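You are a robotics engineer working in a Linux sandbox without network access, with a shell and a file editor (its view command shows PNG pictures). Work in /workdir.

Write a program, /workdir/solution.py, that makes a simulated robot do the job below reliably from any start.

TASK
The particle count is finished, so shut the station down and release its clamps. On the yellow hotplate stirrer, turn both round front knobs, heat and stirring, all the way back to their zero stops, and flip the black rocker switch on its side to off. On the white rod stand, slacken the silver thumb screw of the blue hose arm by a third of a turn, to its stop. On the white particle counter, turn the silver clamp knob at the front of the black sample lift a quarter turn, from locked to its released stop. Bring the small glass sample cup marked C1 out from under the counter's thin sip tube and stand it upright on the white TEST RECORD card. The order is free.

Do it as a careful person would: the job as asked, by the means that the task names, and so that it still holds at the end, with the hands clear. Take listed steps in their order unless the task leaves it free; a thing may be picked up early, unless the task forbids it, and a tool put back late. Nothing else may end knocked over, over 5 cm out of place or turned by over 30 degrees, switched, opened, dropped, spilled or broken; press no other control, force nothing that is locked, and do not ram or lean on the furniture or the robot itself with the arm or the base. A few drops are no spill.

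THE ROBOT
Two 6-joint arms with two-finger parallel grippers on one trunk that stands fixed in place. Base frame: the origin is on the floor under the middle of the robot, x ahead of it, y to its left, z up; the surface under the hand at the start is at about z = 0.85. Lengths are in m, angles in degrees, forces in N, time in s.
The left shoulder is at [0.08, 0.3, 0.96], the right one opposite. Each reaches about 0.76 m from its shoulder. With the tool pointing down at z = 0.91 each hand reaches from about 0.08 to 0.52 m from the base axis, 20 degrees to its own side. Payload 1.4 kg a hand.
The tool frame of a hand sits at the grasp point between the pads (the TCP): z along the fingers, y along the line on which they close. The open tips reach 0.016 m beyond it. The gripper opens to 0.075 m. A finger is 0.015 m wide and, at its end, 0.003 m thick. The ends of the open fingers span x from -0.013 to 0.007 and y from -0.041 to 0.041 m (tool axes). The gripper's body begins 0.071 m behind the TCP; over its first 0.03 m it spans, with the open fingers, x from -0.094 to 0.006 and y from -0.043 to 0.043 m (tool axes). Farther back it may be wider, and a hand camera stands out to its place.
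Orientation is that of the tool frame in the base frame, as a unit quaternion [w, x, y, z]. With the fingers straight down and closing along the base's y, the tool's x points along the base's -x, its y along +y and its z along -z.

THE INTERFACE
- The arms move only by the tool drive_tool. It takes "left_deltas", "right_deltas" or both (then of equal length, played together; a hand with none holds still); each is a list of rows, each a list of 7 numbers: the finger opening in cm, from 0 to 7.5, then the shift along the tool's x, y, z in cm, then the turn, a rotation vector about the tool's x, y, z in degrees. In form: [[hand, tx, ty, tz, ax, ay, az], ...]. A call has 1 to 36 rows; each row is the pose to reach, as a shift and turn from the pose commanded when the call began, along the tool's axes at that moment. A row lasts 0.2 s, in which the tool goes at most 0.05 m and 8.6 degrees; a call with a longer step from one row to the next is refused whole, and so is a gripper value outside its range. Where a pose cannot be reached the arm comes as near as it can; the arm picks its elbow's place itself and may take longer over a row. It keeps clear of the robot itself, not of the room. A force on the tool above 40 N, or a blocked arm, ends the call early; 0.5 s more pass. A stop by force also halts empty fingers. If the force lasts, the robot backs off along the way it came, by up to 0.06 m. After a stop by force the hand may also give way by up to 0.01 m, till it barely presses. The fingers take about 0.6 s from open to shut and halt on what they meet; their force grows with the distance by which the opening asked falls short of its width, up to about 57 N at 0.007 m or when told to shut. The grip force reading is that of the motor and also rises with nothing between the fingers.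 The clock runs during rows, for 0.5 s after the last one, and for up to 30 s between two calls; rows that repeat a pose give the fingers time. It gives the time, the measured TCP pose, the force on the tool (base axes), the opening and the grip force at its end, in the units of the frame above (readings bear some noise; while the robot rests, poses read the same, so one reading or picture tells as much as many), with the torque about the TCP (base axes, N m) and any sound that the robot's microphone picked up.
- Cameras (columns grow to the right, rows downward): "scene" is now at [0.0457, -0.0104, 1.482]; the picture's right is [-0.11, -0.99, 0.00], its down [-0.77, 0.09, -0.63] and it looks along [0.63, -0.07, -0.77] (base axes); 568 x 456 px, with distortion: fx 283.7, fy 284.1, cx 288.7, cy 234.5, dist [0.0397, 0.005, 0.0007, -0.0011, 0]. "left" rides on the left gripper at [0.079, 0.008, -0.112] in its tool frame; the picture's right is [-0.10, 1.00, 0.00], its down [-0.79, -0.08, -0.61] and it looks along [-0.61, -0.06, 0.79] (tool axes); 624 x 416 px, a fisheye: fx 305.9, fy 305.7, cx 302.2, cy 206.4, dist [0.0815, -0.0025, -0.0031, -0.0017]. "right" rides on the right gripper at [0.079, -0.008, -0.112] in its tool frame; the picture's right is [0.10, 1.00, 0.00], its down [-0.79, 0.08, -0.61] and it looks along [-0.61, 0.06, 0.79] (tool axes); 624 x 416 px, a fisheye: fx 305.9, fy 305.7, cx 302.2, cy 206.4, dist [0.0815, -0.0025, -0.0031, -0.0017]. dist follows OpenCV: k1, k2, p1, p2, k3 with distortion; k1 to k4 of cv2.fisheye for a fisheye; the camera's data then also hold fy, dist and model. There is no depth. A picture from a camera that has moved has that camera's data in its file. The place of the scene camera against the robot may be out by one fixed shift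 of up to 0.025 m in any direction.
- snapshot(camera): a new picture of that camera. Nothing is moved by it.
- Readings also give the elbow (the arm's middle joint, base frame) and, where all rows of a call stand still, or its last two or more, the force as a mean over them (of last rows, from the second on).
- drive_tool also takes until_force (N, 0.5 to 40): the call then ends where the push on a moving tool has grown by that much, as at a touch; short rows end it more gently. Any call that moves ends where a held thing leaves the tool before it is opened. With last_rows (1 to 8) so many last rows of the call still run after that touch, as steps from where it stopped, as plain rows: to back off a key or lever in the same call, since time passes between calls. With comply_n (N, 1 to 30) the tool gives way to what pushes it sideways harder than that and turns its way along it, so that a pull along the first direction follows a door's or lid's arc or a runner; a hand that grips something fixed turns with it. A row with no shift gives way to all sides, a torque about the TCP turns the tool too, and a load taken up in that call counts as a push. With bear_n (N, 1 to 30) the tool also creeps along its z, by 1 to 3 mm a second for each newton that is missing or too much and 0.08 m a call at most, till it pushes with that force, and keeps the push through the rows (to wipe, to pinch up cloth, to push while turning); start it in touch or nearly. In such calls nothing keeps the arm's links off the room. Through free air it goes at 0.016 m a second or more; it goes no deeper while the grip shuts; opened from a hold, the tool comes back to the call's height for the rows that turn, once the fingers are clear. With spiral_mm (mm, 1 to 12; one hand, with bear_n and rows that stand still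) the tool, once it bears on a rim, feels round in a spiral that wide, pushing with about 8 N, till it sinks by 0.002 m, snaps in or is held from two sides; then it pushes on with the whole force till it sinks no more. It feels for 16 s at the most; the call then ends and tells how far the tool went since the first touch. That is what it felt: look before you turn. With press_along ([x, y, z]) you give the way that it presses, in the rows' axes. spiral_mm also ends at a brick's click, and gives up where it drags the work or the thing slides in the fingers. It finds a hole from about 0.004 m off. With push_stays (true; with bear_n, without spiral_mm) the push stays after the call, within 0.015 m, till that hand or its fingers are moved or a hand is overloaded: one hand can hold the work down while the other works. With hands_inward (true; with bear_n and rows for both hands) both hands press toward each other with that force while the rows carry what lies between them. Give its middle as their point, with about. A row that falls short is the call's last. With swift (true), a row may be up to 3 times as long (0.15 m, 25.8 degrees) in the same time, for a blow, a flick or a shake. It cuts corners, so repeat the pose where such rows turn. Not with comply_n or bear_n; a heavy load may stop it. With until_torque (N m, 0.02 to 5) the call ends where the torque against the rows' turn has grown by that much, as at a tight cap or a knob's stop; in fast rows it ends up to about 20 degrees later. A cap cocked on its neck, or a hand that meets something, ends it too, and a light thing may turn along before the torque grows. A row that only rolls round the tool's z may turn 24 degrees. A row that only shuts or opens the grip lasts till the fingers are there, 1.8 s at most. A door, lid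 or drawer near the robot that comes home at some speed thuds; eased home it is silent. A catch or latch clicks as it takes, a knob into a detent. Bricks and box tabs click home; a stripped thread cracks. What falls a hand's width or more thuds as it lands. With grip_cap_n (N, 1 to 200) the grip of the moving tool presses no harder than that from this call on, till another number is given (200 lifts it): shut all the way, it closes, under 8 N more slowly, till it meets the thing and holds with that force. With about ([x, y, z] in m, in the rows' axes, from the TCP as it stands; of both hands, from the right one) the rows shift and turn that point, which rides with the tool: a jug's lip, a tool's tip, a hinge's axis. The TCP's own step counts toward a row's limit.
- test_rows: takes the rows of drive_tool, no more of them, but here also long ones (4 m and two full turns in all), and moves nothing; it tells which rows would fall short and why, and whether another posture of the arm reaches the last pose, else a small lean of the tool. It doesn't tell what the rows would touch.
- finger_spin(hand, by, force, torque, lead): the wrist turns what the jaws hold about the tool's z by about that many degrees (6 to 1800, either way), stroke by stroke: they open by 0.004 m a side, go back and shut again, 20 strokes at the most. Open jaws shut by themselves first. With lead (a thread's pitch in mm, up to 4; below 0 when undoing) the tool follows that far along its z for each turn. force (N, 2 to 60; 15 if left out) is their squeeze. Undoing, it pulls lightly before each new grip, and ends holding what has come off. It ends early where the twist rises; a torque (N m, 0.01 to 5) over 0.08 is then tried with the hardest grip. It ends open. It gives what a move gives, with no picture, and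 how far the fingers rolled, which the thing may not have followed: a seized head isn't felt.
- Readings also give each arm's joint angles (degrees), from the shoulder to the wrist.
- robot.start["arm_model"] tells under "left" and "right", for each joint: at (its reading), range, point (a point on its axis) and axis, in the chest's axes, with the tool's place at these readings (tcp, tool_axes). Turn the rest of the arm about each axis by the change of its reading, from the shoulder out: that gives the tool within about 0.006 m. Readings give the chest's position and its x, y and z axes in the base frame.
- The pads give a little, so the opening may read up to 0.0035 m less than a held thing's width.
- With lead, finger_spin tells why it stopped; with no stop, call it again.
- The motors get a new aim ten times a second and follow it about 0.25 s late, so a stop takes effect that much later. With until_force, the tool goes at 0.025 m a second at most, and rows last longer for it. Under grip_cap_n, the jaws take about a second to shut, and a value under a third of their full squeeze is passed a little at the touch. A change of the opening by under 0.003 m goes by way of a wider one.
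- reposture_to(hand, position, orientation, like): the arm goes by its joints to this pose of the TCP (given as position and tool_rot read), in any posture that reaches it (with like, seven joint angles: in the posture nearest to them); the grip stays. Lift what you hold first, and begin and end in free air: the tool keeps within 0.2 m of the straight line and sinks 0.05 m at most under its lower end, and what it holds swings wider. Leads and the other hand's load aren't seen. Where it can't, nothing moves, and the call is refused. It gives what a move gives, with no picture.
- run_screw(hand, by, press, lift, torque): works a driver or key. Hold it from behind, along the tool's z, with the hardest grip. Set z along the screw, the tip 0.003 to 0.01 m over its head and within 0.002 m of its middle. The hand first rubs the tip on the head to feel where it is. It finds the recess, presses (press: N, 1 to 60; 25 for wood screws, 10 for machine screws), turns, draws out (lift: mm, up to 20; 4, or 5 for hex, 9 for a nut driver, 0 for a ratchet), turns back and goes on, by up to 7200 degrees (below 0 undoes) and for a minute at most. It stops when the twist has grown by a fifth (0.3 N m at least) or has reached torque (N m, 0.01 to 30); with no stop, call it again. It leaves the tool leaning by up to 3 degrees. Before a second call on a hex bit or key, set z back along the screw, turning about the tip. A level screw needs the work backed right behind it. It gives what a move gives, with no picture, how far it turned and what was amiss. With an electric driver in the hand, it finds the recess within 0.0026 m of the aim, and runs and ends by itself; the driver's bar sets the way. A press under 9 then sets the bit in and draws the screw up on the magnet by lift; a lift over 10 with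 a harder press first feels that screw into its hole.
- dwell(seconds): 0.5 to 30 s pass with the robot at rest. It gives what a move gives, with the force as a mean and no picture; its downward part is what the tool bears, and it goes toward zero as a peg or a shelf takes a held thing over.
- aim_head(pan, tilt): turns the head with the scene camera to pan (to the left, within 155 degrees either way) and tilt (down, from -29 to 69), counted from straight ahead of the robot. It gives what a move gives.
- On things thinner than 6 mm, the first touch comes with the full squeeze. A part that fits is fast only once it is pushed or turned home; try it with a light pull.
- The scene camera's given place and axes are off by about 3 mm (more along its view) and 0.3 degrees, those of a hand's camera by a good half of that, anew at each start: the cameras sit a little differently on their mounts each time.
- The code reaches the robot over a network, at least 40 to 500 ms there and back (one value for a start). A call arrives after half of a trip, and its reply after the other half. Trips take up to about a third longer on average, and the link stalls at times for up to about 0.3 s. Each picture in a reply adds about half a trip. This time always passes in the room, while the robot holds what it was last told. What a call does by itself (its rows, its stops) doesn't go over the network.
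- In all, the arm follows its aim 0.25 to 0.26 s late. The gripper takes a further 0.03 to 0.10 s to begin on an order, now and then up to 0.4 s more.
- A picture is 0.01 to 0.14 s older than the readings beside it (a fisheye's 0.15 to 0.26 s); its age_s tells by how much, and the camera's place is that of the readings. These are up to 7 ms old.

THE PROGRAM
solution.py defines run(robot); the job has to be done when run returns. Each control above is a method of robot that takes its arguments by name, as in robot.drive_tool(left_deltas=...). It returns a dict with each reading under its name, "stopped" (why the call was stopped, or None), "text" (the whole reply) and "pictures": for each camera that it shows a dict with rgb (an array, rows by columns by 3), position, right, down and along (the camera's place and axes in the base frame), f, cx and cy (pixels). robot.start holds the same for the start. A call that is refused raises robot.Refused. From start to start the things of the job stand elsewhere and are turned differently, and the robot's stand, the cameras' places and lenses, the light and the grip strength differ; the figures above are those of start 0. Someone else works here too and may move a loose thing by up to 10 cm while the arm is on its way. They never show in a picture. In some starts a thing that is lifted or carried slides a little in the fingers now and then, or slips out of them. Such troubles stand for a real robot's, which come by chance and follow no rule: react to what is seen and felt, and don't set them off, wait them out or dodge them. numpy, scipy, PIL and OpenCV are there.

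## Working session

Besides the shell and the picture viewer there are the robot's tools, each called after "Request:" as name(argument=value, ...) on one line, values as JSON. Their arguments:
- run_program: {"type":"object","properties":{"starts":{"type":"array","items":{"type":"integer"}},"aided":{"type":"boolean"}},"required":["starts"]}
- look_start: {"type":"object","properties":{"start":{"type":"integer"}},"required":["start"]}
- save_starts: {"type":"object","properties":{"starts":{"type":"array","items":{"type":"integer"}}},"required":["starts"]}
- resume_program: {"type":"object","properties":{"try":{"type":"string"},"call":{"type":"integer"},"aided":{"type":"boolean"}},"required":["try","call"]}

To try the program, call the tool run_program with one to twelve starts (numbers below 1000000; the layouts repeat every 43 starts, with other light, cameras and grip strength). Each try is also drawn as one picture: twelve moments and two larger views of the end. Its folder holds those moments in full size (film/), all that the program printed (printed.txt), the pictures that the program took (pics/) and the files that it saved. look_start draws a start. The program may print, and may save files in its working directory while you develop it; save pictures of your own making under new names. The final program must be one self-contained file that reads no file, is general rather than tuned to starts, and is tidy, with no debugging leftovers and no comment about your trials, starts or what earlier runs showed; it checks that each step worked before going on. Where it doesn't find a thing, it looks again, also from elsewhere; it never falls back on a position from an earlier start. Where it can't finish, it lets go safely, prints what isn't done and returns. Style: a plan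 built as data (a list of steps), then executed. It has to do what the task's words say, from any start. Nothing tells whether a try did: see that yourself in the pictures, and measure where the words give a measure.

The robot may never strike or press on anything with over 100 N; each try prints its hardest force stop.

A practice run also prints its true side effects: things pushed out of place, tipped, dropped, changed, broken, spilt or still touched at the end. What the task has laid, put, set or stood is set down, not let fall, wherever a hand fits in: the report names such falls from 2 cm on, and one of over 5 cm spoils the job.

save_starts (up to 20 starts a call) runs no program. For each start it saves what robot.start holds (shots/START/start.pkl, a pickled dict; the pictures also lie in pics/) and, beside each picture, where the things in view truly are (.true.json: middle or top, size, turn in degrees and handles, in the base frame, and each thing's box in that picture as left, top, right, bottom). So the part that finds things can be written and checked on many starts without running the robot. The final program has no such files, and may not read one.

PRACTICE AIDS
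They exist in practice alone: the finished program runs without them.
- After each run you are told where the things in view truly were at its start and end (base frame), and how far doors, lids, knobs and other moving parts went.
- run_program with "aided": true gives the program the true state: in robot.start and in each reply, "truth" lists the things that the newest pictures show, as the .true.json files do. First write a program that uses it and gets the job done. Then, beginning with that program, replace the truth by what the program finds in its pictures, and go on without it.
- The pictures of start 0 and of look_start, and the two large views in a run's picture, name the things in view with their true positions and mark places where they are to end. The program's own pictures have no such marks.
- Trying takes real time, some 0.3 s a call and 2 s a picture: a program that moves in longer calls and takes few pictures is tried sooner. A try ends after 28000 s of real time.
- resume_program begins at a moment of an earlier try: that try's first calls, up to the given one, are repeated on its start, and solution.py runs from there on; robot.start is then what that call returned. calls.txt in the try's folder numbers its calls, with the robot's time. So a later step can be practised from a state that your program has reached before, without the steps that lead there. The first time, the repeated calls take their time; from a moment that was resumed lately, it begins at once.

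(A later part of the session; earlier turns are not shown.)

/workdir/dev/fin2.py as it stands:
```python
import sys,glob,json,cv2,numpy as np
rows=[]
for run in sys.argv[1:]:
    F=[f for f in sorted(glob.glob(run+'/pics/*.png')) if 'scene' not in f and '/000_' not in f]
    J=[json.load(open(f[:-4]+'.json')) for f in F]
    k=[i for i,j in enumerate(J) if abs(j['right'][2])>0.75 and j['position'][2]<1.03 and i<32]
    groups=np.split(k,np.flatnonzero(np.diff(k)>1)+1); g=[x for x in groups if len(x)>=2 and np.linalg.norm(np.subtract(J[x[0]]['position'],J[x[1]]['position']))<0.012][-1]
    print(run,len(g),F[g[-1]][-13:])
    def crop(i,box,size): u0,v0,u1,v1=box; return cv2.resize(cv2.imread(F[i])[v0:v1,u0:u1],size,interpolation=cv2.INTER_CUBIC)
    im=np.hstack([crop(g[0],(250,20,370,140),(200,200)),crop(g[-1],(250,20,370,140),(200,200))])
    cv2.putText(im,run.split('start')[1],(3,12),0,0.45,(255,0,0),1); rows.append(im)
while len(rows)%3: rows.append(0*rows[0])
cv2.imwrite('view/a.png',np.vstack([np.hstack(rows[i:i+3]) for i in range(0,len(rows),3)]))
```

Request:
run_program(starts=[8052,8045,8060,8065,8070,8075,8042,8055,8057,8061,8067])

```text
start 8052: the program ran to its end; ended at 388 s after 225 calls; force stops 0; side effects: none; picture: runs/053_start8052/film.png
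truly, at the start (base frame, m): heat knob middle [0.498, 0.191, 0.901], turned to 120.0 degrees (shut 0.0, open 270.0); stirring knob middle [0.501, 0.107, 0.901], turned to 135.0 degrees (shut 0.0, open 270.0); arm thumb screw middle [0.605, -0.008, 1.152], turned to 0.0 degrees (shut 0.0, open 120.0); lift clamp knob middle [0.493, -0.394, 0.902], turned to 0.0 degrees (shut 0.0, open 90.0); sample cup middle [0.548, -0.271, 0.892], turned -5.0 degrees; test record card middle [0.377, -0.108, 0.851], turned 100.0 degrees; sample lift middle [0.534, -0.352, 0.884], slid to -0.0 (shut 0.0, open 0.035); control key middle [0.463, -0.542, 0.873], slid to -0.0 (shut 0.0, open 0.003); shift key middle [0.483, -0.549, 0.874], slid to -0.0 (shut 0.0, open 0.003); function key middle [0.466, -0.563, 0.873], slid to -0.0 (shut 0.0, open 0.003); hotplate stirrer middle [0.649, 0.156, 0.9], turned -87.0 degrees; caps lock key middle [0.501, -0.541, 0.876], slid to -0.0 (shut 0.0, open 0.003); tab key middle [0.52, -0.537, 0.878], slid to -0.0 (shut 0.0, open 0.003); system key middle [0.468, -0.582, 0.873], slid to -0.0 (shut 0.0, open 0.003); grave key middle [0.538, -0.53, 0.88], slid to -0.0 (shut 0.0, open 0.003); letter z key middle [0.487, -0.579, 0.874], slid to -0.0 (shut 0.0, open 0.003)
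truly, at the end (base frame, m): heat knob middle [0.498, 0.191, 0.901], turned to 0.0 degrees (shut 0.0, open 270.0); stirring knob middle [0.501, 0.107, 0.901], turned to 0.0 degrees (shut 0.0, open 270.0); stirrer power switch middle [0.626, 0.261, 0.902], turned to -13.0 degrees (shut -13.0, open 13.0); arm thumb screw middle [0.604, -0.007, 1.084], turned to 119.9 degrees (shut 0.0, open 120.0); lift clamp knob middle [0.493, -0.394, 0.902], turned to 90.0 degrees (shut 0.0, open 90.0); sample cup middle [0.375, -0.105, 0.87], turned -1.0 degrees; test record card middle [0.38, -0.105, 0.851], turned 100.0 degrees; control key middle [0.463, -0.542, 0.873], slid to -0.0 (shut 0.0, open 0.003); sample lift middle [0.534, -0.352, 0.884], slid to -0.0 (shut 0.0, open 0.035); function key middle [0.466, -0.563, 0.873], slid to -0.0 (shut 0.0, open 0.003); shift key middle [0.483, -0.549, 0.874], slid to -0.0 (shut 0.0, open 0.003); caps lock key middle [0.501, -0.541, 0.876], slid to -0.0 (shut 0.0, open 0.003); system key middle [0.468, -0.582, 0.873], slid to -0.0 (shut 0.0, open 0.003); letter z key middle [0.487, -0.579, 0.874], slid to -0.0 (shut 0.0, open 0.003); tab key middle [0.52, -0.537, 0.878], slid to -0.0 (shut 0.0, open 0.003); alt key middle [0.471, -0.6, 0.873], slid to -0.0 (shut 0.0, open 0.003)
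truly, parts that move: heat knob turns from 0 (shut) to 270 (open) degrees: 120 at the start, -0 to 120 on the way, 0 at the end; stirring knob turns from 0 (shut) to 270 (open) degrees: 135 at the start, -0 to 135 on the way, 0 at the end; arm thumb screw turns from 0 (shut) to 120 (open) degrees: 0 at the start, 0 to 120 on the way, 119.9 at the end; lift clamp knob turns from 0 (shut) to 90 (open) degrees: 0 at the start, 0 to 90 on the way, 90 at the end; sample lift slides from 0 (shut) to 35 (open) mm: -0 at the start, -0 to 0.2 on the way, -0 at the end; control key slides from 0 (shut) to 3 (open) mm: -0 at the start, -0 to -0 on the way, -0 at the end; shift key slides from 0 (shut) to 3 (open) mm: -0 at the start, -0 to -0 on the way, -0 at the end; function key slides from 0 (shut) to 3 (open) mm: -0 at the start, -0 to -0 on the way, -0 at the end

start 8045: the program ran to its end; ended at 473 s after 240 calls; force stops 0; side effects: none; picture: runs/053_start8045/film.png
truly, at the start (base frame, m): heat knob middle [0.498, 0.291, 0.901], turned to 120.0 degrees (shut 0.0, open 270.0); stirring knob middle [0.501, 0.207, 0.901], turned to 135.0 degrees (shut 0.0, open 270.0); stirrer power switch middle [0.625, 0.361, 0.902], turned to 13.0 degrees (shut -13.0, open 13.0); arm thumb screw middle [0.605, 0.092, 1.152], turned to 0.0 degrees (shut 0.0, open 120.0); lift clamp knob middle [0.493, -0.294, 0.902], turned to 0.0 degrees (shut 0.0, open 90.0); sample cup middle [0.53, -0.217, 0.892], turned 38.0 degrees; test record card middle [0.41, 0.053, 0.851], turned 73.0 degrees; control key middle [0.463, -0.442, 0.873], slid to -0.0 (shut 0.0, open 0.003); function key middle [0.466, -0.463, 0.873], slid to -0.0 (shut 0.0, open 0.003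); sample lift middle [0.534, -0.252, 0.884], slid to -0.0 (shut 0.0, open 0.035); system key middle [0.468, -0.482, 0.873], slid to -0.0 (shut 0.0, open 0.003); letter z key middle [0.487, -0.479, 0.874], slid to -0.0 (shut 0.0, open 0.003); alt key middle [0.471, -0.5, 0.873], slid to -0.0 (shut 0.0, open 0.003); letter a key middle [0.504, -0.467, 0.876], slid to -0.0 (shut 0.0, open 0.003); letter q key middle [0.523, -0.46, 0.878], slid to -0.0 (shut 0.0, open 0.003); letter x key middle [0.489, -0.498, 0.874], slid to -0.0 (shut 0.0, open 0.003)
truly, at the end (base frame, m): heat knob middle [0.498, 0.291, 0.901], turned to 0.1 degrees (shut 0.0, open 270.0); stirring knob middle [0.501, 0.207, 0.901], turned to 0.1 degrees (shut 0.0, open 270.0); arm thumb screw middle [0.605, 0.092, 1.084], turned to 120.0 degrees (shut 0.0, open 120.0); lift clamp knob middle [0.493, -0.294, 0.902], turned to 90.0 degrees (shut 0.0, open 90.0); sample cup middle [0.409, 0.056, 0.87], turned 38.0 degrees; test record card middle [0.411, 0.055, 0.851], turned 73.0 degrees; control key middle [0.463, -0.442, 0.873], slid to -0.0 (shut 0.0, open 0.003); function key middle [0.466, -0.463, 0.873], slid to -0.0 (shut 0.0, open 0.003); system key middle [0.468, -0.482, 0.873], slid to -0.0 (shut 0.0, open 0.003); shift key middle [0.483, -0.449, 0.874], slid to -0.0 (shut 0.0, open 0.003); alt key middle [0.471, -0.5, 0.873], slid to -0.0 (shut 0.0, open 0.003); letter z key middle [0.487, -0.479, 0.874], slid to -0.0 (shut 0.0, open 0.003); caps lock key middle [0.501, -0.441, 0.876], slid to -0.0 (shut 0.0, open 0.003); letter x key middle [0.489, -0.498, 0.874], slid to -0.0 (shut 0.0, open 0.003); letter a key middle [0.504, -0.467, 0.876], slid to -0.0 (shut 0.0, open 0.003);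 tab key middle [0.52, -0.437, 0.878], slid to -0.0 (shut 0.0, open 0.003)
truly, parts that move: heat knob turns from 0 (shut) to 270 (open) degrees: 120 at the start, -0 to 120.3 on the way, 0.1 at the end; stirring knob turns from 0 (shut) to 270 (open) degrees: 135 at the start, -0 to 135 on the way, 0.1 at the end; stirrer power switch turns from -13 (shut) to 13 (open) degrees: 13 at the start, -13 to 13 on the way, -13 at the end; arm thumb screw turns from 0 (shut) to 120 (open) degrees: 0 at the start, 0 to 120 on the way, 120 at the end; lift clamp knob turns from 0 (shut) to 90 (open) degrees: 0 at the start, 0 to 90 on the way, 90 at the end; control key slides from 0 (shut) to 3 (open) mm: -0 at the start, -0 to -0 on the way, -0 at the end; function key slides from 0 (shut) to 3 (open) mm: -0 at the start, -0 to -0 on the way, -0 at the end; sample lift slides from 0 (shut) to 35 (open) mm: -0 at the start, -0 to -0 on the way, -0 at the end

start 8060: the program ran to its end; ended at 393 s after 245 calls; force stops 0; side effects: none; picture: runs/053_start8060/film.png
truly, at the start (base frame, m): heat knob middle [0.598, 0.291, 0.901], turned to 120.0 degrees (shut 0.0, open 270.0); stirring knob middle [0.601, 0.207, 0.901], turned to 135.0 degrees (shut 0.0, open 270.0); arm thumb screw middle [0.705, 0.092, 1.152], turned to 0.0 degrees (shut 0.0, open 120.0); lift clamp knob middle [0.593, -0.294, 0.902], turned to 0.0 degrees (shut 0.0, open 90.0); sample cup middle [0.624, -0.227, 0.892], turned -7.0 degrees; test record card middle [0.539, -0.142, 0.851], turned -108.0 degrees; function key middle [0.566, -0.463, 0.873], slid to -0.0 (shut 0.0, open 0.003); sample lift middle [0.634, -0.252, 0.884], slid to -0.0 (shut 0.0, open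 0.035); system key middle [0.568, -0.482, 0.873], slid to -0.0 (shut 0.0, open 0.003); alt key middle [0.571, -0.5, 0.873], slid to -0.0 (shut 0.0, open 0.003); letter x key middle [0.589, -0.498, 0.874], slid to -0.0 (shut 0.0, open 0.003); letter s key middle [0.607, -0.486, 0.876], slid to -0.0 (shut 0.0, open 0.003); letter w key middle [0.625, -0.479, 0.878], slid to -0.0 (shut 0.0, open 0.003); letter c key middle [0.592, -0.517, 0.874], slid to -0.0 (shut 0.0, open 0.003); letter d key middle [0.609, -0.505, 0.876], slid to -0.0 (shut 0.0, open 0.003); letter e key middle [0.627, -0.498, 0.878], slid to -0.0 (shut 0.0, open 0.003)
truly, at the end (base frame, m): heat knob middle [0.598, 0.291, 0.901], turned to 0.1 degrees (shut 0.0, open 270.0); stirring knob middle [0.601, 0.207, 0.901], turned to 0.0 degrees (shut 0.0, open 270.0); stirrer power switch middle [0.726, 0.361, 0.902], turned to -13.0 degrees (shut -13.0, open 13.0); arm thumb screw middle [0.705, 0.092, 1.085], turned to 120.0 degrees (shut 0.0, open 120.0); lift clamp knob middle [0.593, -0.294, 0.902], turned to 90.0 degrees (shut 0.0, open 90.0); sample cup middle [0.534, -0.143, 0.87], turned -7.0 degrees; test record card middle [0.541, -0.141, 0.851], turned -108.0 degrees; control key middle [0.563, -0.442, 0.873], slid to -0.0 (shut 0.0, open 0.003); function key middle [0.566, -0.463, 0.873], slid to -0.0 (shut 0.0, open 0.003); system key middle [0.568, -0.482, 0.873], slid to -0.0 (shut 0.0, open 0.003); shift key middle [0.583, -0.449, 0.874], slid to -0.0 (shut 0.0, open 0.003); alt key middle [0.571, -0.5, 0.873], slid to -0.0 (shut 0.0, open 0.003); letter z key middle [0.587, -0.479, 0.874], slid to -0.0 (shut 0.0, open 0.003); caps lock key middle [0.601, -0.441, 0.876], slid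 to -0.0 (shut 0.0, open 0.003); letter x key middle [0.589, -0.498, 0.874], slid to -0.0 (shut 0.0, open 0.003); letter a key middle [0.604, -0.467, 0.876], slid to -0.0 (shut 0.0, open 0.003)
truly, parts that move: heat knob turns from 0 (shut) to 270 (open) degrees: 120 at the start, -0 to 120 on the way, 0.1 at the end; stirring knob turns from 0 (shut) to 270 (open) degrees: 135 at the start, -0 to 135 on the way, 0 at the end; arm thumb screw turns from 0 (shut) to 120 (open) degrees: 0 at the start, 0 to 120 on the way, 120 at the end; lift clamp knob turns from 0 (shut) to 90 (open) degrees: 0 at the start, 0 to 90 on the way, 90 at the end; function key slides from 0 (shut) to 3 (open) mm: -0 at the start, -0 to -0 on the way, -0 at the end; sample lift slides from 0 (shut) to 35 (open) mm: -0 at the start, -0 to -0 on the way, -0 at the end; system key slides from 0 (shut) to 3 (open) mm: -0 at the start, -0 to -0 on the way, -0 at the end; alt key slides from 0 (shut) to 3 (open) mm: -0 at the start, -0 to -0 on the way, -0 at the end

start 8065: the program ran to its end; ended at 476 s after 270 calls; force stops 0; side effects: none; picture: runs/053_start8065/film.png
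truly, at the start (base frame, m): heat knob middle [0.548, 0.341, 0.901], turned to 120.0 degrees (shut 0.0, open 270.0); stirring knob middle [0.551, 0.257, 0.901], turned to 135.0 degrees (shut 0.0, open 270.0); stirrer power switch middle [0.675, 0.411, 0.902], turned to 13.0 degrees (shut -13.0, open 13.0); arm thumb screw middle [0.655, 0.142, 1.152], turned to 0.0 degrees (shut 0.0, open 120.0); lift clamp knob middle [0.543, -0.244, 0.902], turned to 0.0 degrees (shut 0.0, open 90.0); sample cup middle [0.587, -0.182, 0.892], turned 13.0 degrees; test record card middle [0.479, 0.128, 0.851], turned 8.0 degrees; function key middle [0.516, -0.413, 0.873], slid to -0.0 (shut 0.0, open 0.003); system key middle [0.518, -0.432, 0.873], slid to -0.0 (shut 0.0, open 0.003); letter z key middle [0.537, -0.429, 0.874], slid to -0.0 (shut 0.0, open 0.003); alt key middle [0.521, -0.45, 0.873], slid to -0.0 (shut 0.0, open 0.003); letter x key middle [0.539, -0.448, 0.874], slid to -0.0 (shut 0.0, open 0.003); sample lift middle [0.584, -0.202, 0.884], slid to -0.0 (shut 0.0, open 0.035); letter s key middle [0.557, -0.436, 0.876], slid to -0.0 (shut 0.0, open 0.003); letter c key middle [0.542, -0.467, 0.874], slid to -0.0 (shut 0.0, open 0.003); letter d key middle [0.559, -0.455, 0.876], slid to -0.0 (shut 0.0, open 0.003)
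truly, at the end (base frame, m): heat knob middle [0.548, 0.341, 0.901], turned to 0.0 degrees (shut 0.0, open 270.0); stirring knob middle [0.551, 0.257, 0.901], turned to 0.0 degrees (shut 0.0, open 270.0); arm thumb screw middle [0.654, 0.142, 1.086], turned to 120.0 degrees (shut 0.0, open 120.0); lift clamp knob middle [0.543, -0.244, 0.902], turned to 90.0 degrees (shut 0.0, open 90.0); sample cup middle [0.478, 0.129, 0.87], turned 12.0 degrees; test record card middle [0.48, 0.129, 0.851], turned 8.0 degrees; control key middle [0.513, -0.392, 0.873], slid to -0.0 (shut 0.0, open 0.003); function key middle [0.516, -0.413, 0.873], slid to -0.0 (shut 0.0, open 0.003); system key middle [0.518, -0.432, 0.873], slid to -0.0 (shut 0.0, open 0.003); alt key middle [0.521, -0.45, 0.873], slid to -0.0 (shut 0.0, open 0.003); shift key middle [0.533, -0.399, 0.874], slid to -0.0 (shut 0.0, open 0.003); letter z key middle [0.537, -0.429, 0.874], slid to -0.0 (shut 0.0, open 0.003); letter x key middle [0.539, -0.448, 0.874], slid to -0.0 (shut 0.0, open 0.003); caps lock key middle [0.551, -0.391, 0.876], slid to -0.0 (shut 0.0, open 0.003); letter c key middle [0.542, -0.467, 0.874], slid to -0.0 (shut 0.0, open 0.003); letter a key middle [0.554, -0.417, 0.876], slid to -0.0 (shut 0.0, open 0.003)
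truly, parts that move: heat knob turns from 0 (shut) to 270 (open) degrees: 120 at the start, -0 to 120.3 on the way, 0 at the end; stirring knob turns from 0 (shut) to 270 (open) degrees: 135 at the start, -0 to 135 on the way, 0 at the end; stirrer power switch turns from -13 (shut) to 13 (open) degrees: 13 at the start, -13 to 13 on the way, -13 at the end; arm thumb screw turns from 0 (shut) to 120 (open) degrees: 0 at the start, 0 to 120 on the way, 120 at the end; lift clamp knob turns from 0 (shut) to 90 (open) degrees: 0 at the start, 0 to 90 on the way, 90 at the end; function key slides from 0 (shut) to 3 (open) mm: -0 at the start, -0 to -0 on the way, -0 at the end; system key slides from 0 (shut) to 3 (open) mm: -0 at the start, -0 to -0 on the way, -0 at the end; letter z key slides from 0 (shut) to 3 (open) mm: -0 at the start, -0 to -0 on the way, -0 at the end

start 8070: the program ran to its end; ended at 472 s after 239 calls; force stops 0; side effects: none; picture: runs/053_start8070/film.png
truly, at the start (base frame, m): heat knob middle [0.548, 0.441, 0.901], turned to 120.0 degrees (shut 0.0, open 270.0); stirring knob middle [0.551, 0.357, 0.901], turned to 135.0 degrees (shut 0.0, open 270.0); arm thumb screw middle [0.655, 0.242, 1.152], turned to 0.0 degrees (shut 0.0, open 120.0); lift clamp knob middle [0.543, -0.144, 0.902], turned to 0.0 degrees (shut 0.0, open 90.0); sample cup middle [0.593, -0.083, 0.892], turned 90.0 degrees; test record card middle [0.395, 0.16, 0.851], turned 89.0 degrees; control key middle [0.513, -0.292, 0.873], slid to -0.0 (shut 0.0, open 0.003); caps lock key middle [0.551, -0.291, 0.876], slid to -0.0 (shut 0.0, open 0.003); tab key middle [0.57, -0.287, 0.878], slid to -0.0 (shut 0.0, open 0.003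); space key middle [0.529, -0.414, 0.873], slid to -0.0 (shut 0.0, open 0.003); letter q key middle [0.573, -0.31, 0.878], slid to -0.0 (shut 0.0, open 0.003); grave key middle [0.588, -0.28, 0.88], slid to -0.0 (shut 0.0, open 0.003); one key middle [0.59, -0.298, 0.88], slid to -0.0 (shut 0.0, open 0.003); two key middle [0.593, -0.317, 0.88], slid to -0.0 (shut 0.0, open 0.003); letter n key middle [0.549, -0.423, 0.874], slid to -0.0 (shut 0.0, open 0.003); three key middle [0.595, -0.336, 0.88], slid to -0.0 (shut 0.0, open 0.003)
truly, at the end (base frame, m): heat knob middle [0.548, 0.441, 0.901], turned to 0.0 degrees (shut 0.0, open 270.0); stirring knob middle [0.551, 0.357, 0.901], turned to 0.0 degrees (shut 0.0, open 270.0); arm thumb screw middle [0.656, 0.242, 1.084], turned to 120.0 degrees (shut 0.0, open 120.0); lift clamp knob middle [0.543, -0.144, 0.902], turned to 90.0 degrees (shut 0.0, open 90.0); sample cup middle [0.395, 0.163, 0.87], turned 90.0 degrees; test record card middle [0.399, 0.159, 0.851], turned 89.0 degrees; alt key middle [0.521, -0.35, 0.873], slid to -0.0 (shut 0.0, open 0.003); system key middle [0.518, -0.332, 0.873], slid to -0.0 (shut 0.0, open 0.003); function key middle [0.516, -0.313, 0.873], slid to -0.0 (shut 0.0, open 0.003); control key middle [0.513, -0.292, 0.873], slid to -0.0 (shut 0.0, open 0.003); space key middle [0.529, -0.414, 0.873], slid to -0.0 (shut 0.0, open 0.003); letter x key middle [0.539, -0.348, 0.874], slid to -0.0 (shut 0.0, open 0.003); letter z key middle [0.537, -0.329, 0.874], slid to -0.0 (shut 0.0, open 0.003); letter c key middle [0.542, -0.367, 0.874], slid to -0.0 (shut 0.0, open 0.003); letter v key middle [0.544, -0.386, 0.874], slid to -0.0 (shut 0.0, open 0.003); shift key middle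 [0.533, -0.299, 0.874], slid to -0.0 (shut 0.0, open 0.003)
truly, parts that move: heat knob turns from 0 (shut) to 270 (open) degrees: 120 at the start, -0 to 120.2 on the way, 0 at the end; stirring knob turns from 0 (shut) to 270 (open) degrees: 135 at the start, -0 to 135 on the way, 0 at the end; arm thumb screw turns from 0 (shut) to 120 (open) degrees: 0 at the start, 0 to 120 on the way, 120 at the end; lift clamp knob turns from 0 (shut) to 90 (open) degrees: 0 at the start, 0 to 90 on the way, 90 at the end; control key slides from 0 (shut) to 3 (open) mm: -0 at the start, -0 to -0 on the way, -0 at the end; caps lock key slides from 0 (shut) to 3 (open) mm: -0 at the start, -0 to -0 on the way, -0 at the end; tab key slides from 0 (shut) to 3 (open) mm: -0 at the start, -0 to -0 on the way, -0 at the end; space key slides from 0 (shut) to 3 (open) mm: -0 at the start, -0 to -0 on the way, -0 at the end

start 8075: the program ran to its end; ended at 456 s after 290 calls; force stops 0; side effects: none; picture: runs/053_start8075/film.png
truly, at the start (base frame, m): heat knob middle [0.648, 0.041, 0.901], turned to 120.0 degrees (shut 0.0, open 270.0); stirring knob middle [0.651, -0.043, 0.901], turned to 135.0 degrees (shut 0.0, open 270.0); stirrer power switch middle [0.775, 0.111, 0.902], turned to 13.0 degrees (shut -13.0, open 13.0); arm thumb screw middle [0.755, -0.158, 1.152], turned to 0.0 degrees (shut 0.0, open 120.0); lift clamp knob middle [0.643, -0.544, 0.902], turned to 0.0 degrees (shut 0.0, open 90.0); sample cup middle [0.677, -0.475, 0.892], turned 110.0 degrees; test record card middle [0.558, -0.2, 0.851], turned -175.0 degrees; sample lift middle [0.684, -0.502, 0.884], slid to -0.0 (shut 0.0, open 0.035); control key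 middle [0.613, -0.692, 0.873], slid to -0.0 (shut 0.0, open 0.003)
truly, at the end (base frame, m): heat knob middle [0.648, 0.041, 0.901], turned to 0.0 degrees (shut 0.0, open 270.0); stirring knob middle [0.651, -0.043, 0.901], turned to 0.0 degrees (shut 0.0, open 270.0); arm thumb screw middle [0.757, -0.156, 1.079], turned to 120.0 degrees (shut 0.0, open 120.0); lift clamp knob middle [0.643, -0.544, 0.902], turned to 90.0 degrees (shut 0.0, open 90.0); sample cup middle [0.557, -0.201, 0.87], turned 111.0 degrees; test record card middle [0.559, -0.2, 0.851], turned -175.0 degrees
truly, parts that move: heat knob turns from 0 (shut) to 270 (open) degrees: 120 at the start, -0 to 120 on the way, 0 at the end; stirring knob turns from 0 (shut) to 270 (open) degrees: 135 at the start, -0 to 135 on the way, 0 at the end; stirrer power switch turns from -13 (shut) to 13 (open) degrees: 13 at the start, -13 to 13 on the way, -13 at the end; arm thumb screw turns from 0 (shut) to 120 (open) degrees: 0 at the start, 0 to 120 on the way, 120 at the end; lift clamp knob turns from 0 (shut) to 90 (open) degrees: 0 at the start, 0 to 90 on the way, 90 at the end; sample lift slides from 0 (shut) to 35 (open) mm: -0 at the start, -0 to -0 on the way, -0 at the end; control key slides from 0 (shut) to 3 (open) mm: -0 at the start, -0 to -0 on the way, -0 at the end; blue hose arm turns from 0 (shut) to 110 (open) degrees: 0 at the start, 0 to 0.8 on the way, -0 at the end

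start 8042: the program ran to its end; ended at 362 s after 212 calls; force stops 0; side effects: none; picture: runs/053_start8042/film.png
truly, at the start (base frame, m): heat knob middle [0.558, -0.499, 0.901], turned to 120.0 degrees (shut 0.0, open 270.0); stirring knob middle [0.501, -0.561, 0.901], turned to 135.0 degrees (shut 0.0, open 270.0); stirrer power switch middle [0.697, -0.54, 0.902], turned to 13.0 degrees (shut -13.0, open 13.0); arm thumb screw middle [0.493, -0.717, 1.152], turned to 0.0 degrees (shut 0.0, open 120.0); lift clamp knob middle [0.141, -0.91, 0.902], turned to 0.0 degrees (shut 0.0, open 90.0); sample cup middle [0.209, -0.864, 0.892], turned -146.0 degrees; test record card middle [0.216, -0.66, 0.851], turned -62.0 degrees; sample lift middle [0.199, -0.909, 0.884], slid to -0.0 (shut 0.0, open 0.035); tube stand middle [0.535, -0.815, 1.21], turned -135.0 degrees; control key middle [0.015, -0.993, 0.873], slid to -0.0 (shut 0.0, open 0.003); shift key middle [0.024, -1.012, 0.874], slid to -0.0 (shut 0.0, open 0.003); caps lock key middle [0.042, -1.02, 0.876], slid to -0.0 (shut 0.0, open 0.003); tab key middle [0.059, -1.03, 0.878], slid to -0.0 (shut 0.0, open 0.003); tote lid middle [0.332, -0.863, 0.539], turned -135.0 degrees
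truly, at the end (base frame, m): heat knob middle [0.558, -0.499, 0.901], turned to 0.0 degrees (shut 0.0, open 270.0); stirring knob middle [0.501, -0.561, 0.901], turned to 0.0 degrees (shut 0.0, open 270.0); stirrer power switch middle [0.698, -0.541, 0.902], turned to -10.5 degrees (shut -13.0, open 13.0); arm thumb screw middle [0.493, -0.716, 1.084], turned to 120.0 degrees (shut 0.0, open 120.0); lift clamp knob middle [0.141, -0.91, 0.902], turned to 90.0 degrees (shut 0.0, open 90.0); sample cup middle [0.217, -0.662, 0.87], turned -146.0 degrees; test record card middle [0.218, -0.666, 0.851], turned -62.0 degrees; blue hose arm middle [0.538, -0.715, 1.097], turned to -0.0 degrees (shut 0.0, open 110.0)
truly, parts that move: heat knob turns from 0 (shut) to 270 (open) degrees: 120 at the start, -0 to 120 on the way, 0 at the end; stirring knob turns from 0 (shut) to 270 (open) degrees: 135 at the start, -0 to 135 on the way, 0 at the end; stirrer power switch turns from -13 (shut) to 13 (open) degrees: 13 at the start, -10.5 to 13 on the way, -10.5 at the end; arm thumb screw turns from 0 (shut) to 120 (open) degrees: 0 at the start, 0 to 120 on the way, 120 at the end; lift clamp knob turns from 0 (shut) to 90 (open) degrees: 0 at the start, 0 to 90 on the way, 90 at the end; sample lift slides from 0 (shut) to 35 (open) mm: -0 at the start, -0 to -0 on the way, -0 at the end; control key slides from 0 (shut) to 3 (open) mm: -0 at the start, -0 to -0 on the way, -0 at the end; shift key slides from 0 (shut) to 3 (open) mm: -0 at the start, -0 to -0 on the way, -0 at the end

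start 8055: the program ran to its end; ended at 410 s after 251 calls; force stops 0; side effects: none; picture: runs/053_start8055/film.png
truly, at the start (base frame, m): heat knob middle [0.648, 0.141, 0.901], turned to 120.0 degrees (shut 0.0, open 270.0); stirring knob middle [0.651, 0.057, 0.901], turned to 135.0 degrees (shut 0.0, open 270.0); arm thumb screw middle [0.755, -0.058, 1.152], turned to 0.0 degrees (shut 0.0, open 120.0); lift clamp knob middle [0.643, -0.444, 0.902], turned to 0.0 degrees (shut 0.0, open 90.0); sample cup middle [0.661, -0.385, 0.892], turned -123.0 degrees; test record card middle [0.541, -0.132, 0.851], turned -110.0 degrees; sample lift middle [0.684, -0.402, 0.884], slid to -0.0 (shut 0.0, open 0.035); control key middle [0.613, -0.592, 0.873], slid to -0.0 (shut 0.0, open 0.003); shift key middle [0.633, -0.599, 0.874], slid to -0.0 (shut 0.0, open 0.003); function key middle [0.616, -0.613, 0.873], slid to -0.0 (shut 0.0, open 0.003); caps lock key middle [0.651, -0.591, 0.876], slid to -0.0 (shut 0.0, open 0.003); tab key middle [0.67, -0.587, 0.878], slid to -0.0 (shut 0.0, open 0.003); system key middle [0.618, -0.632, 0.873], slid to -0.0 (shut 0.0, open 0.003); grave key middle [0.688, -0.58, 0.88], slid to -0.0 (shut 0.0, open 0.003); letter z key middle [0.637, -0.629, 0.874], slid to -0.0 (shut 0.0, open 0.003); letter a key middle [0.654, -0.617, 0.876], slid to -0.0 (shut 0.0, open 0.003)
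truly, at the end (base frame, m): heat knob middle [0.648, 0.141, 0.901], turned to 0.1 degrees (shut 0.0, open 270.0); stirring knob middle [0.651, 0.057, 0.901], turned to 0.0 degrees (shut 0.0, open 270.0); arm thumb screw middle [0.756, -0.056, 1.079], turned to 120.0 degrees (shut 0.0, open 120.0); lift clamp knob middle [0.643, -0.444, 0.902], turned to 90.0 degrees (shut 0.0, open 90.0); sample cup middle [0.541, -0.13, 0.87], turned -123.0 degrees; test record card middle [0.543, -0.131, 0.851], turned -110.0 degrees
truly, parts that move: heat knob turns from 0 (shut) to 270 (open) degrees: 120 at the start, -0 to 120.1 on the way, 0.1 at the end; stirring knob turns from 0 (shut) to 270 (open) degrees: 135 at the start, -0 to 135 on the way, 0 at the end; arm thumb screw turns from 0 (shut) to 120 (open) degrees: 0 at the start, 0 to 120 on the way, 120 at the end; lift clamp knob turns from 0 (shut) to 90 (open) degrees: 0 at the start, 0 to 90 on the way, 90 at the end; sample lift slides from 0 (shut) to 35 (open) mm: -0 at the start, -0 to -0 on the way, -0 at the end; control key slides from 0 (shut) to 3 (open) mm: -0 at the start, -0 to -0 on the way, -0 at the end; shift key slides from 0 (shut) to 3 (open) mm: -0 at the start, -0 to -0 on the way, -0 at the end; function key slides from 0 (shut) to 3 (open) mm: -0 at the start, -0 to -0 on the way, -0 at the end

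start 8057: the program ran to its end; ended at 421 s after 257 calls; force stops 0; side effects: none; picture: runs/053_start8057/film.png
truly, at the start (base frame, m): heat knob middle [0.598, 0.191, 0.901], turned to 120.0 degrees (shut 0.0, open 270.0); stirring knob middle [0.601, 0.107, 0.901], turned to 135.0 degrees (shut 0.0, open 270.0); arm thumb screw middle [0.705, -0.008, 1.152], turned to 0.0 degrees (shut 0.0, open 120.0); sample cup middle [0.617, -0.336, 0.892], turned 86.0 degrees; test record card middle [0.468, -0.006, 0.851], turned 94.0 degrees; sample lift middle [0.634, -0.352, 0.884], slid to -0.0 (shut 0.0, open 0.035); control key middle [0.563, -0.542, 0.873], slid to -0.0 (shut 0.0, open 0.003); shift key middle [0.583, -0.549, 0.874], slid to -0.0 (shut 0.0, open 0.003); function key middle [0.566, -0.563, 0.873], slid to -0.0 (shut 0.0, open 0.003); caps lock key middle [0.601, -0.541, 0.876], slid to -0.0 (shut 0.0, open 0.003); tab key middle [0.62, -0.537, 0.878], slid to -0.0 (shut 0.0, open 0.003); system key middle [0.568, -0.582, 0.873], slid to -0.0 (shut 0.0, open 0.003); grave key middle [0.638, -0.53, 0.88], slid to -0.0 (shut 0.0, open 0.003); letter z key middle [0.587, -0.579, 0.874], slid to -0.0 (shut 0.0, open 0.003); letter a key middle [0.604, -0.567, 0.876], slid to -0.0 (shut 0.0, open 0.003); escape key middle [0.655, -0.527, 0.882], slid to -0.0 (shut 0.0, open 0.003)
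truly, at the end (base frame, m): heat knob middle [0.598, 0.191, 0.901], turned to 0.0 degrees (shut 0.0, open 270.0); stirring knob middle [0.601, 0.107, 0.901], turned to 0.0 degrees (shut 0.0, open 270.0); stirrer power switch middle [0.726, 0.261, 0.902], turned to -13.0 degrees (shut -13.0, open 13.0); arm thumb screw middle [0.705, -0.008, 1.084], turned to 120.0 degrees (shut 0.0, open 120.0); lift clamp knob middle [0.593, -0.394, 0.902], turned to 90.0 degrees (shut 0.0, open 90.0); sample cup middle [0.47, -0.004, 0.87], turned 87.0 degrees; test record card middle [0.469, -0.005, 0.851], turned 94.0 degrees; control key middle [0.563, -0.542, 0.873], slid to -0.0 (shut 0.0, open 0.003); function key middle [0.566, -0.563, 0.873], slid to -0.0 (shut 0.0, open 0.003); shift key middle [0.583, -0.549, 0.874], slid to -0.0 (shut 0.0, open 0.003); system key middle [0.568, -0.582, 0.873], slid to -0.0 (shut 0.0, open 0.003); caps lock key middle [0.601, -0.541, 0.876], slid to -0.0 (shut 0.0, open 0.003); sample lift middle [0.634, -0.352, 0.884], slid to -0.0 (shut 0.0, open 0.035); alt key middle [0.571, -0.6, 0.873], slid to -0.0 (shut 0.0, open 0.003); letter z key middle [0.587, -0.579, 0.874], slid to -0.0 (shut 0.0, open 0.003); letter a key middle [0.604, -0.567, 0.876], slid to -0.0 (shut 0.0, open 0.003)
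truly, parts that move: heat knob turns from 0 (shut) to 270 (open) degrees: 120 at the start, -0 to 120 on the way, 0 at the end; stirring knob turns from 0 (shut) to 270 (open) degrees: 135 at the start, -0 to 135 on the way, 0 at the end; arm thumb screw turns from 0 (shut) to 120 (open) degrees: 0 at the start, 0 to 120 on the way, 120 at the end; sample lift slides from 0 (shut) to 35 (open) mm: -0 at the start, -0 to 1.4 on the way, -0 at the end; control key slides from 0 (shut) to 3 (open) mm: -0 at the start, -0 to -0 on the way, -0 at the end; shift key slides from 0 (shut) to 3 (open) mm: -0 at the start, -0 to -0 on the way, -0 at the end; function key slides from 0 (shut) to 3 (open) mm: -0 at the start, -0 to -0 on the way, -0 at the end; caps lock key slides from 0 (shut) to 3 (open) mm: -0 at the start, -0 to -0 on the way, -0 at the end

start 8061: the program ran to its end; ended at 388 s after 240 calls; force stops 0; side effects: none; picture: runs/053_start8061/film.png
truly, at the start (base frame, m): heat knob middle [0.648, 0.241, 0.901], turned to 120.0 degrees (shut 0.0, open 270.0); stirring knob middle [0.651, 0.157, 0.901], turned to 135.0 degrees (shut 0.0, open 270.0); arm thumb screw middle [0.755, 0.042, 1.152], turned to 0.0 degrees (shut 0.0, open 120.0); lift clamp knob middle [0.643, -0.344, 0.902], turned to 0.0 degrees (shut 0.0, open 90.0); sample cup middle [0.695, -0.233, 0.892], turned 6.0 degrees; test record card middle [0.541, -0.108, 0.851], turned 9.0 degrees; sample lift middle [0.684, -0.302, 0.884], slid to -0.0 (shut 0.0, open 0.035); control key middle [0.613, -0.492, 0.873], slid to -0.0 (shut 0.0, open 0.003); function key middle [0.616, -0.513, 0.873], slid to -0.0 (shut 0.0, open 0.003); shift key middle [0.633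, -0.499, 0.874], slid to -0.0 (shut 0.0, open 0.003); caps lock key middle [0.651, -0.491, 0.876], slid to -0.0 (shut 0.0, open 0.003); system key middle [0.618, -0.532, 0.873], slid to -0.0 (shut 0.0, open 0.003); tab key middle [0.67, -0.487, 0.878], slid to -0.0 (shut 0.0, open 0.003); letter z key middle [0.637, -0.529, 0.874], slid to -0.0 (shut 0.0, open 0.003); alt key middle [0.621, -0.55, 0.873], slid to -0.0 (shut 0.0, open 0.003); letter a key middle [0.654, -0.517, 0.876], slid to -0.0 (shut 0.0, open 0.003)
truly, at the end (base frame, m): heat knob middle [0.648, 0.241, 0.901], turned to 0.0 degrees (shut 0.0, open 270.0); stirring knob middle [0.651, 0.157, 0.901], turned to 0.0 degrees (shut 0.0, open 270.0); stirrer power switch middle [0.776, 0.311, 0.902], turned to -13.0 degrees (shut -13.0, open 13.0); arm thumb screw middle [0.755, 0.042, 1.084], turned to 120.0 degrees (shut 0.0, open 120.0); lift clamp knob middle [0.643, -0.344, 0.902], turned to 90.0 degrees (shut 0.0, open 90.0); sample cup middle [0.544, -0.105, 0.87], turned 7.0 degrees; test record card middle [0.543, -0.107, 0.851], turned 9.0 degrees; control key middle [0.613, -0.492, 0.873], slid to -0.0 (shut 0.0, open 0.003); function key middle [0.616, -0.513, 0.873], slid to -0.0 (shut 0.0, open 0.003); system key middle [0.618, -0.532, 0.873], slid to -0.0 (shut 0.0, open 0.003); shift key middle [0.633, -0.499, 0.874], slid to -0.0 (shut 0.0, open 0.003); alt key middle [0.621, -0.55, 0.873], slid to -0.0 (shut 0.0, open 0.003); letter z key middle [0.637, -0.529, 0.874], slid to -0.0 (shut 0.0, open 0.003); caps lock key middle [0.651, -0.491, 0.876], slid to -0.0 (shut 0.0, open 0.003)
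truly, parts that move: heat knob turns from 0 (shut) to 270 (open) degrees: 120 at the start, -0 to 120 on the way, 0 at the end; stirring knob turns from 0 (shut) to 270 (open) degrees: 135 at the start, -0 to 135 on the way, 0 at the end; arm thumb screw turns from 0 (shut) to 120 (open) degrees: 0 at the start, 0 to 120 on the way, 120 at the end; lift clamp knob turns from 0 (shut) to 90 (open) degrees: 0 at the start, 0 to 90 on the way, 90 at the end; sample lift slides from 0 (shut) to 35 (open) mm: -0 at the start, -0 to -0 on the way, -0 at the end; control key slides from 0 (shut) to 3 (open) mm: -0 at the start, -0 to -0 on the way, -0 at the end; function key slides from 0 (shut) to 3 (open) mm: -0 at the start, -0 to -0 on the way, -0 at the end; shift key slides from 0 (shut) to 3 (open) mm: -0 at the start, -0 to -0 on the way, -0 at the end

start 8067: the program ran to its end; ended at 443 s after 256 calls; force stops 0; side effects: none; picture: runs/053_start8067/film.png
truly, at the start (base frame, m): heat knob middle [0.548, 0.141, 0.901], turned to 120.0 degrees (shut 0.0, open 270.0); stirring knob middle [0.551, 0.057, 0.901], turned to 135.0 degrees (shut 0.0, open 270.0); arm thumb screw middle [0.655, -0.058, 1.152], turned to 0.0 degrees (shut 0.0, open 120.0); lift clamp knob middle [0.543, -0.444, 0.902], turned to 0.0 degrees (shut 0.0, open 90.0); sample cup middle [0.592, -0.362, 0.892], turned 91.0 degrees; test record card middle [0.414, -0.192, 0.851], turned -117.0 degrees; sample lift middle [0.584, -0.402, 0.884], slid to -0.0 (shut 0.0, open 0.035); control key middle [0.513, -0.592, 0.873], slid to -0.0 (shut 0.0, open 0.003); shift key middle [0.533, -0.599, 0.874], slid to -0.0 (shut 0.0, open 0.003); caps lock key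 middle [0.551, -0.591, 0.876], slid to -0.0 (shut 0.0, open 0.003); function key middle [0.516, -0.613, 0.873], slid to -0.0 (shut 0.0, open 0.003); tab key middle [0.57, -0.587, 0.878], slid to -0.0 (shut 0.0, open 0.003); grave key middle [0.588, -0.58, 0.88], slid to -0.0 (shut 0.0, open 0.003); escape key middle [0.605, -0.577, 0.882], slid to -0.0 (shut 0.0, open 0.003); system key middle [0.518, -0.632, 0.873], slid to -0.0 (shut 0.0, open 0.003); letter a key middle [0.554, -0.617, 0.876], slid to -0.0 (shut 0.0, open 0.003)
truly, at the end (base frame, m): heat knob middle [0.548, 0.141, 0.901], turned to 0.0 degrees (shut 0.0, open 270.0); stirring knob middle [0.551, 0.057, 0.901], turned to 0.0 degrees (shut 0.0, open 270.0); arm thumb screw middle [0.656, -0.057, 1.082], turned to 120.0 degrees (shut 0.0, open 120.0); lift clamp knob middle [0.543, -0.444, 0.902], turned to 90.0 degrees (shut 0.0, open 90.0); sample cup middle [0.413, -0.194, 0.87], turned 91.0 degrees; test record card middle [0.416, -0.191, 0.851], turned -117.0 degrees; sample lift middle [0.584, -0.402, 0.884], slid to -0.0 (shut 0.0, open 0.035); control key middle [0.513, -0.592, 0.873], slid to -0.0 (shut 0.0, open 0.003); function key middle [0.516, -0.613, 0.873], slid to -0.0 (shut 0.0, open 0.003); shift key middle [0.533, -0.599, 0.874], slid to -0.0 (shut 0.0, open 0.003); caps lock key middle [0.551, -0.591, 0.876], slid to -0.0 (shut 0.0, open 0.003); system key middle [0.518, -0.632, 0.873], slid to -0.0 (shut 0.0, open 0.003); letter z key middle [0.537, -0.629, 0.874], slid to -0.0 (shut 0.0, open 0.003); tab key middle [0.57, -0.587, 0.878], slid to -0.0 (shut 0.0, open 0.003); alt key middle [0.521, -0.65, 0.873], slid to -0.0 (shut 0.0, open 0.003); letter a key middle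 [0.554, -0.617, 0.876], slid to -0.0 (shut 0.0, open 0.003)
truly, parts that move: heat knob turns from 0 (shut) to 270 (open) degrees: 120 at the start, -0 to 120 on the way, 0 at the end; stirring knob turns from 0 (shut) to 270 (open) degrees: 135 at the start, -0 to 135 on the way, 0 at the end; arm thumb screw turns from 0 (shut) to 120 (open) degrees: 0 at the start, 0 to 120 on the way, 120 at the end; lift clamp knob turns from 0 (shut) to 90 (open) degrees: 0 at the start, 0 to 90 on the way, 90 at the end; sample lift slides from 0 (shut) to 35 (open) mm: -0 at the start, -0 to -0 on the way, -0 at the end; control key slides from 0 (shut) to 3 (open) mm: -0 at the start, -0 to -0 on the way, -0 at the end; shift key slides from 0 (shut) to 3 (open) mm: -0 at the start, -0 to -0 on the way, -0 at the end; caps lock key slides from 0 (shut) to 3 (open) mm: -0 at the start, -0 to -0 on the way, -0 at the end
```

```bash
cd /workdir && for d in runs/053_*; do echo -n "$(wc -c < $d/printed.txt) "; done; echo; cat runs/053_*/printed.txt | sort | uniq -c | head; python dev/fin2.py runs/053_* | wc -l
```

```text
0 0 0 0 0 0 0 0 0 0 0 
11
```

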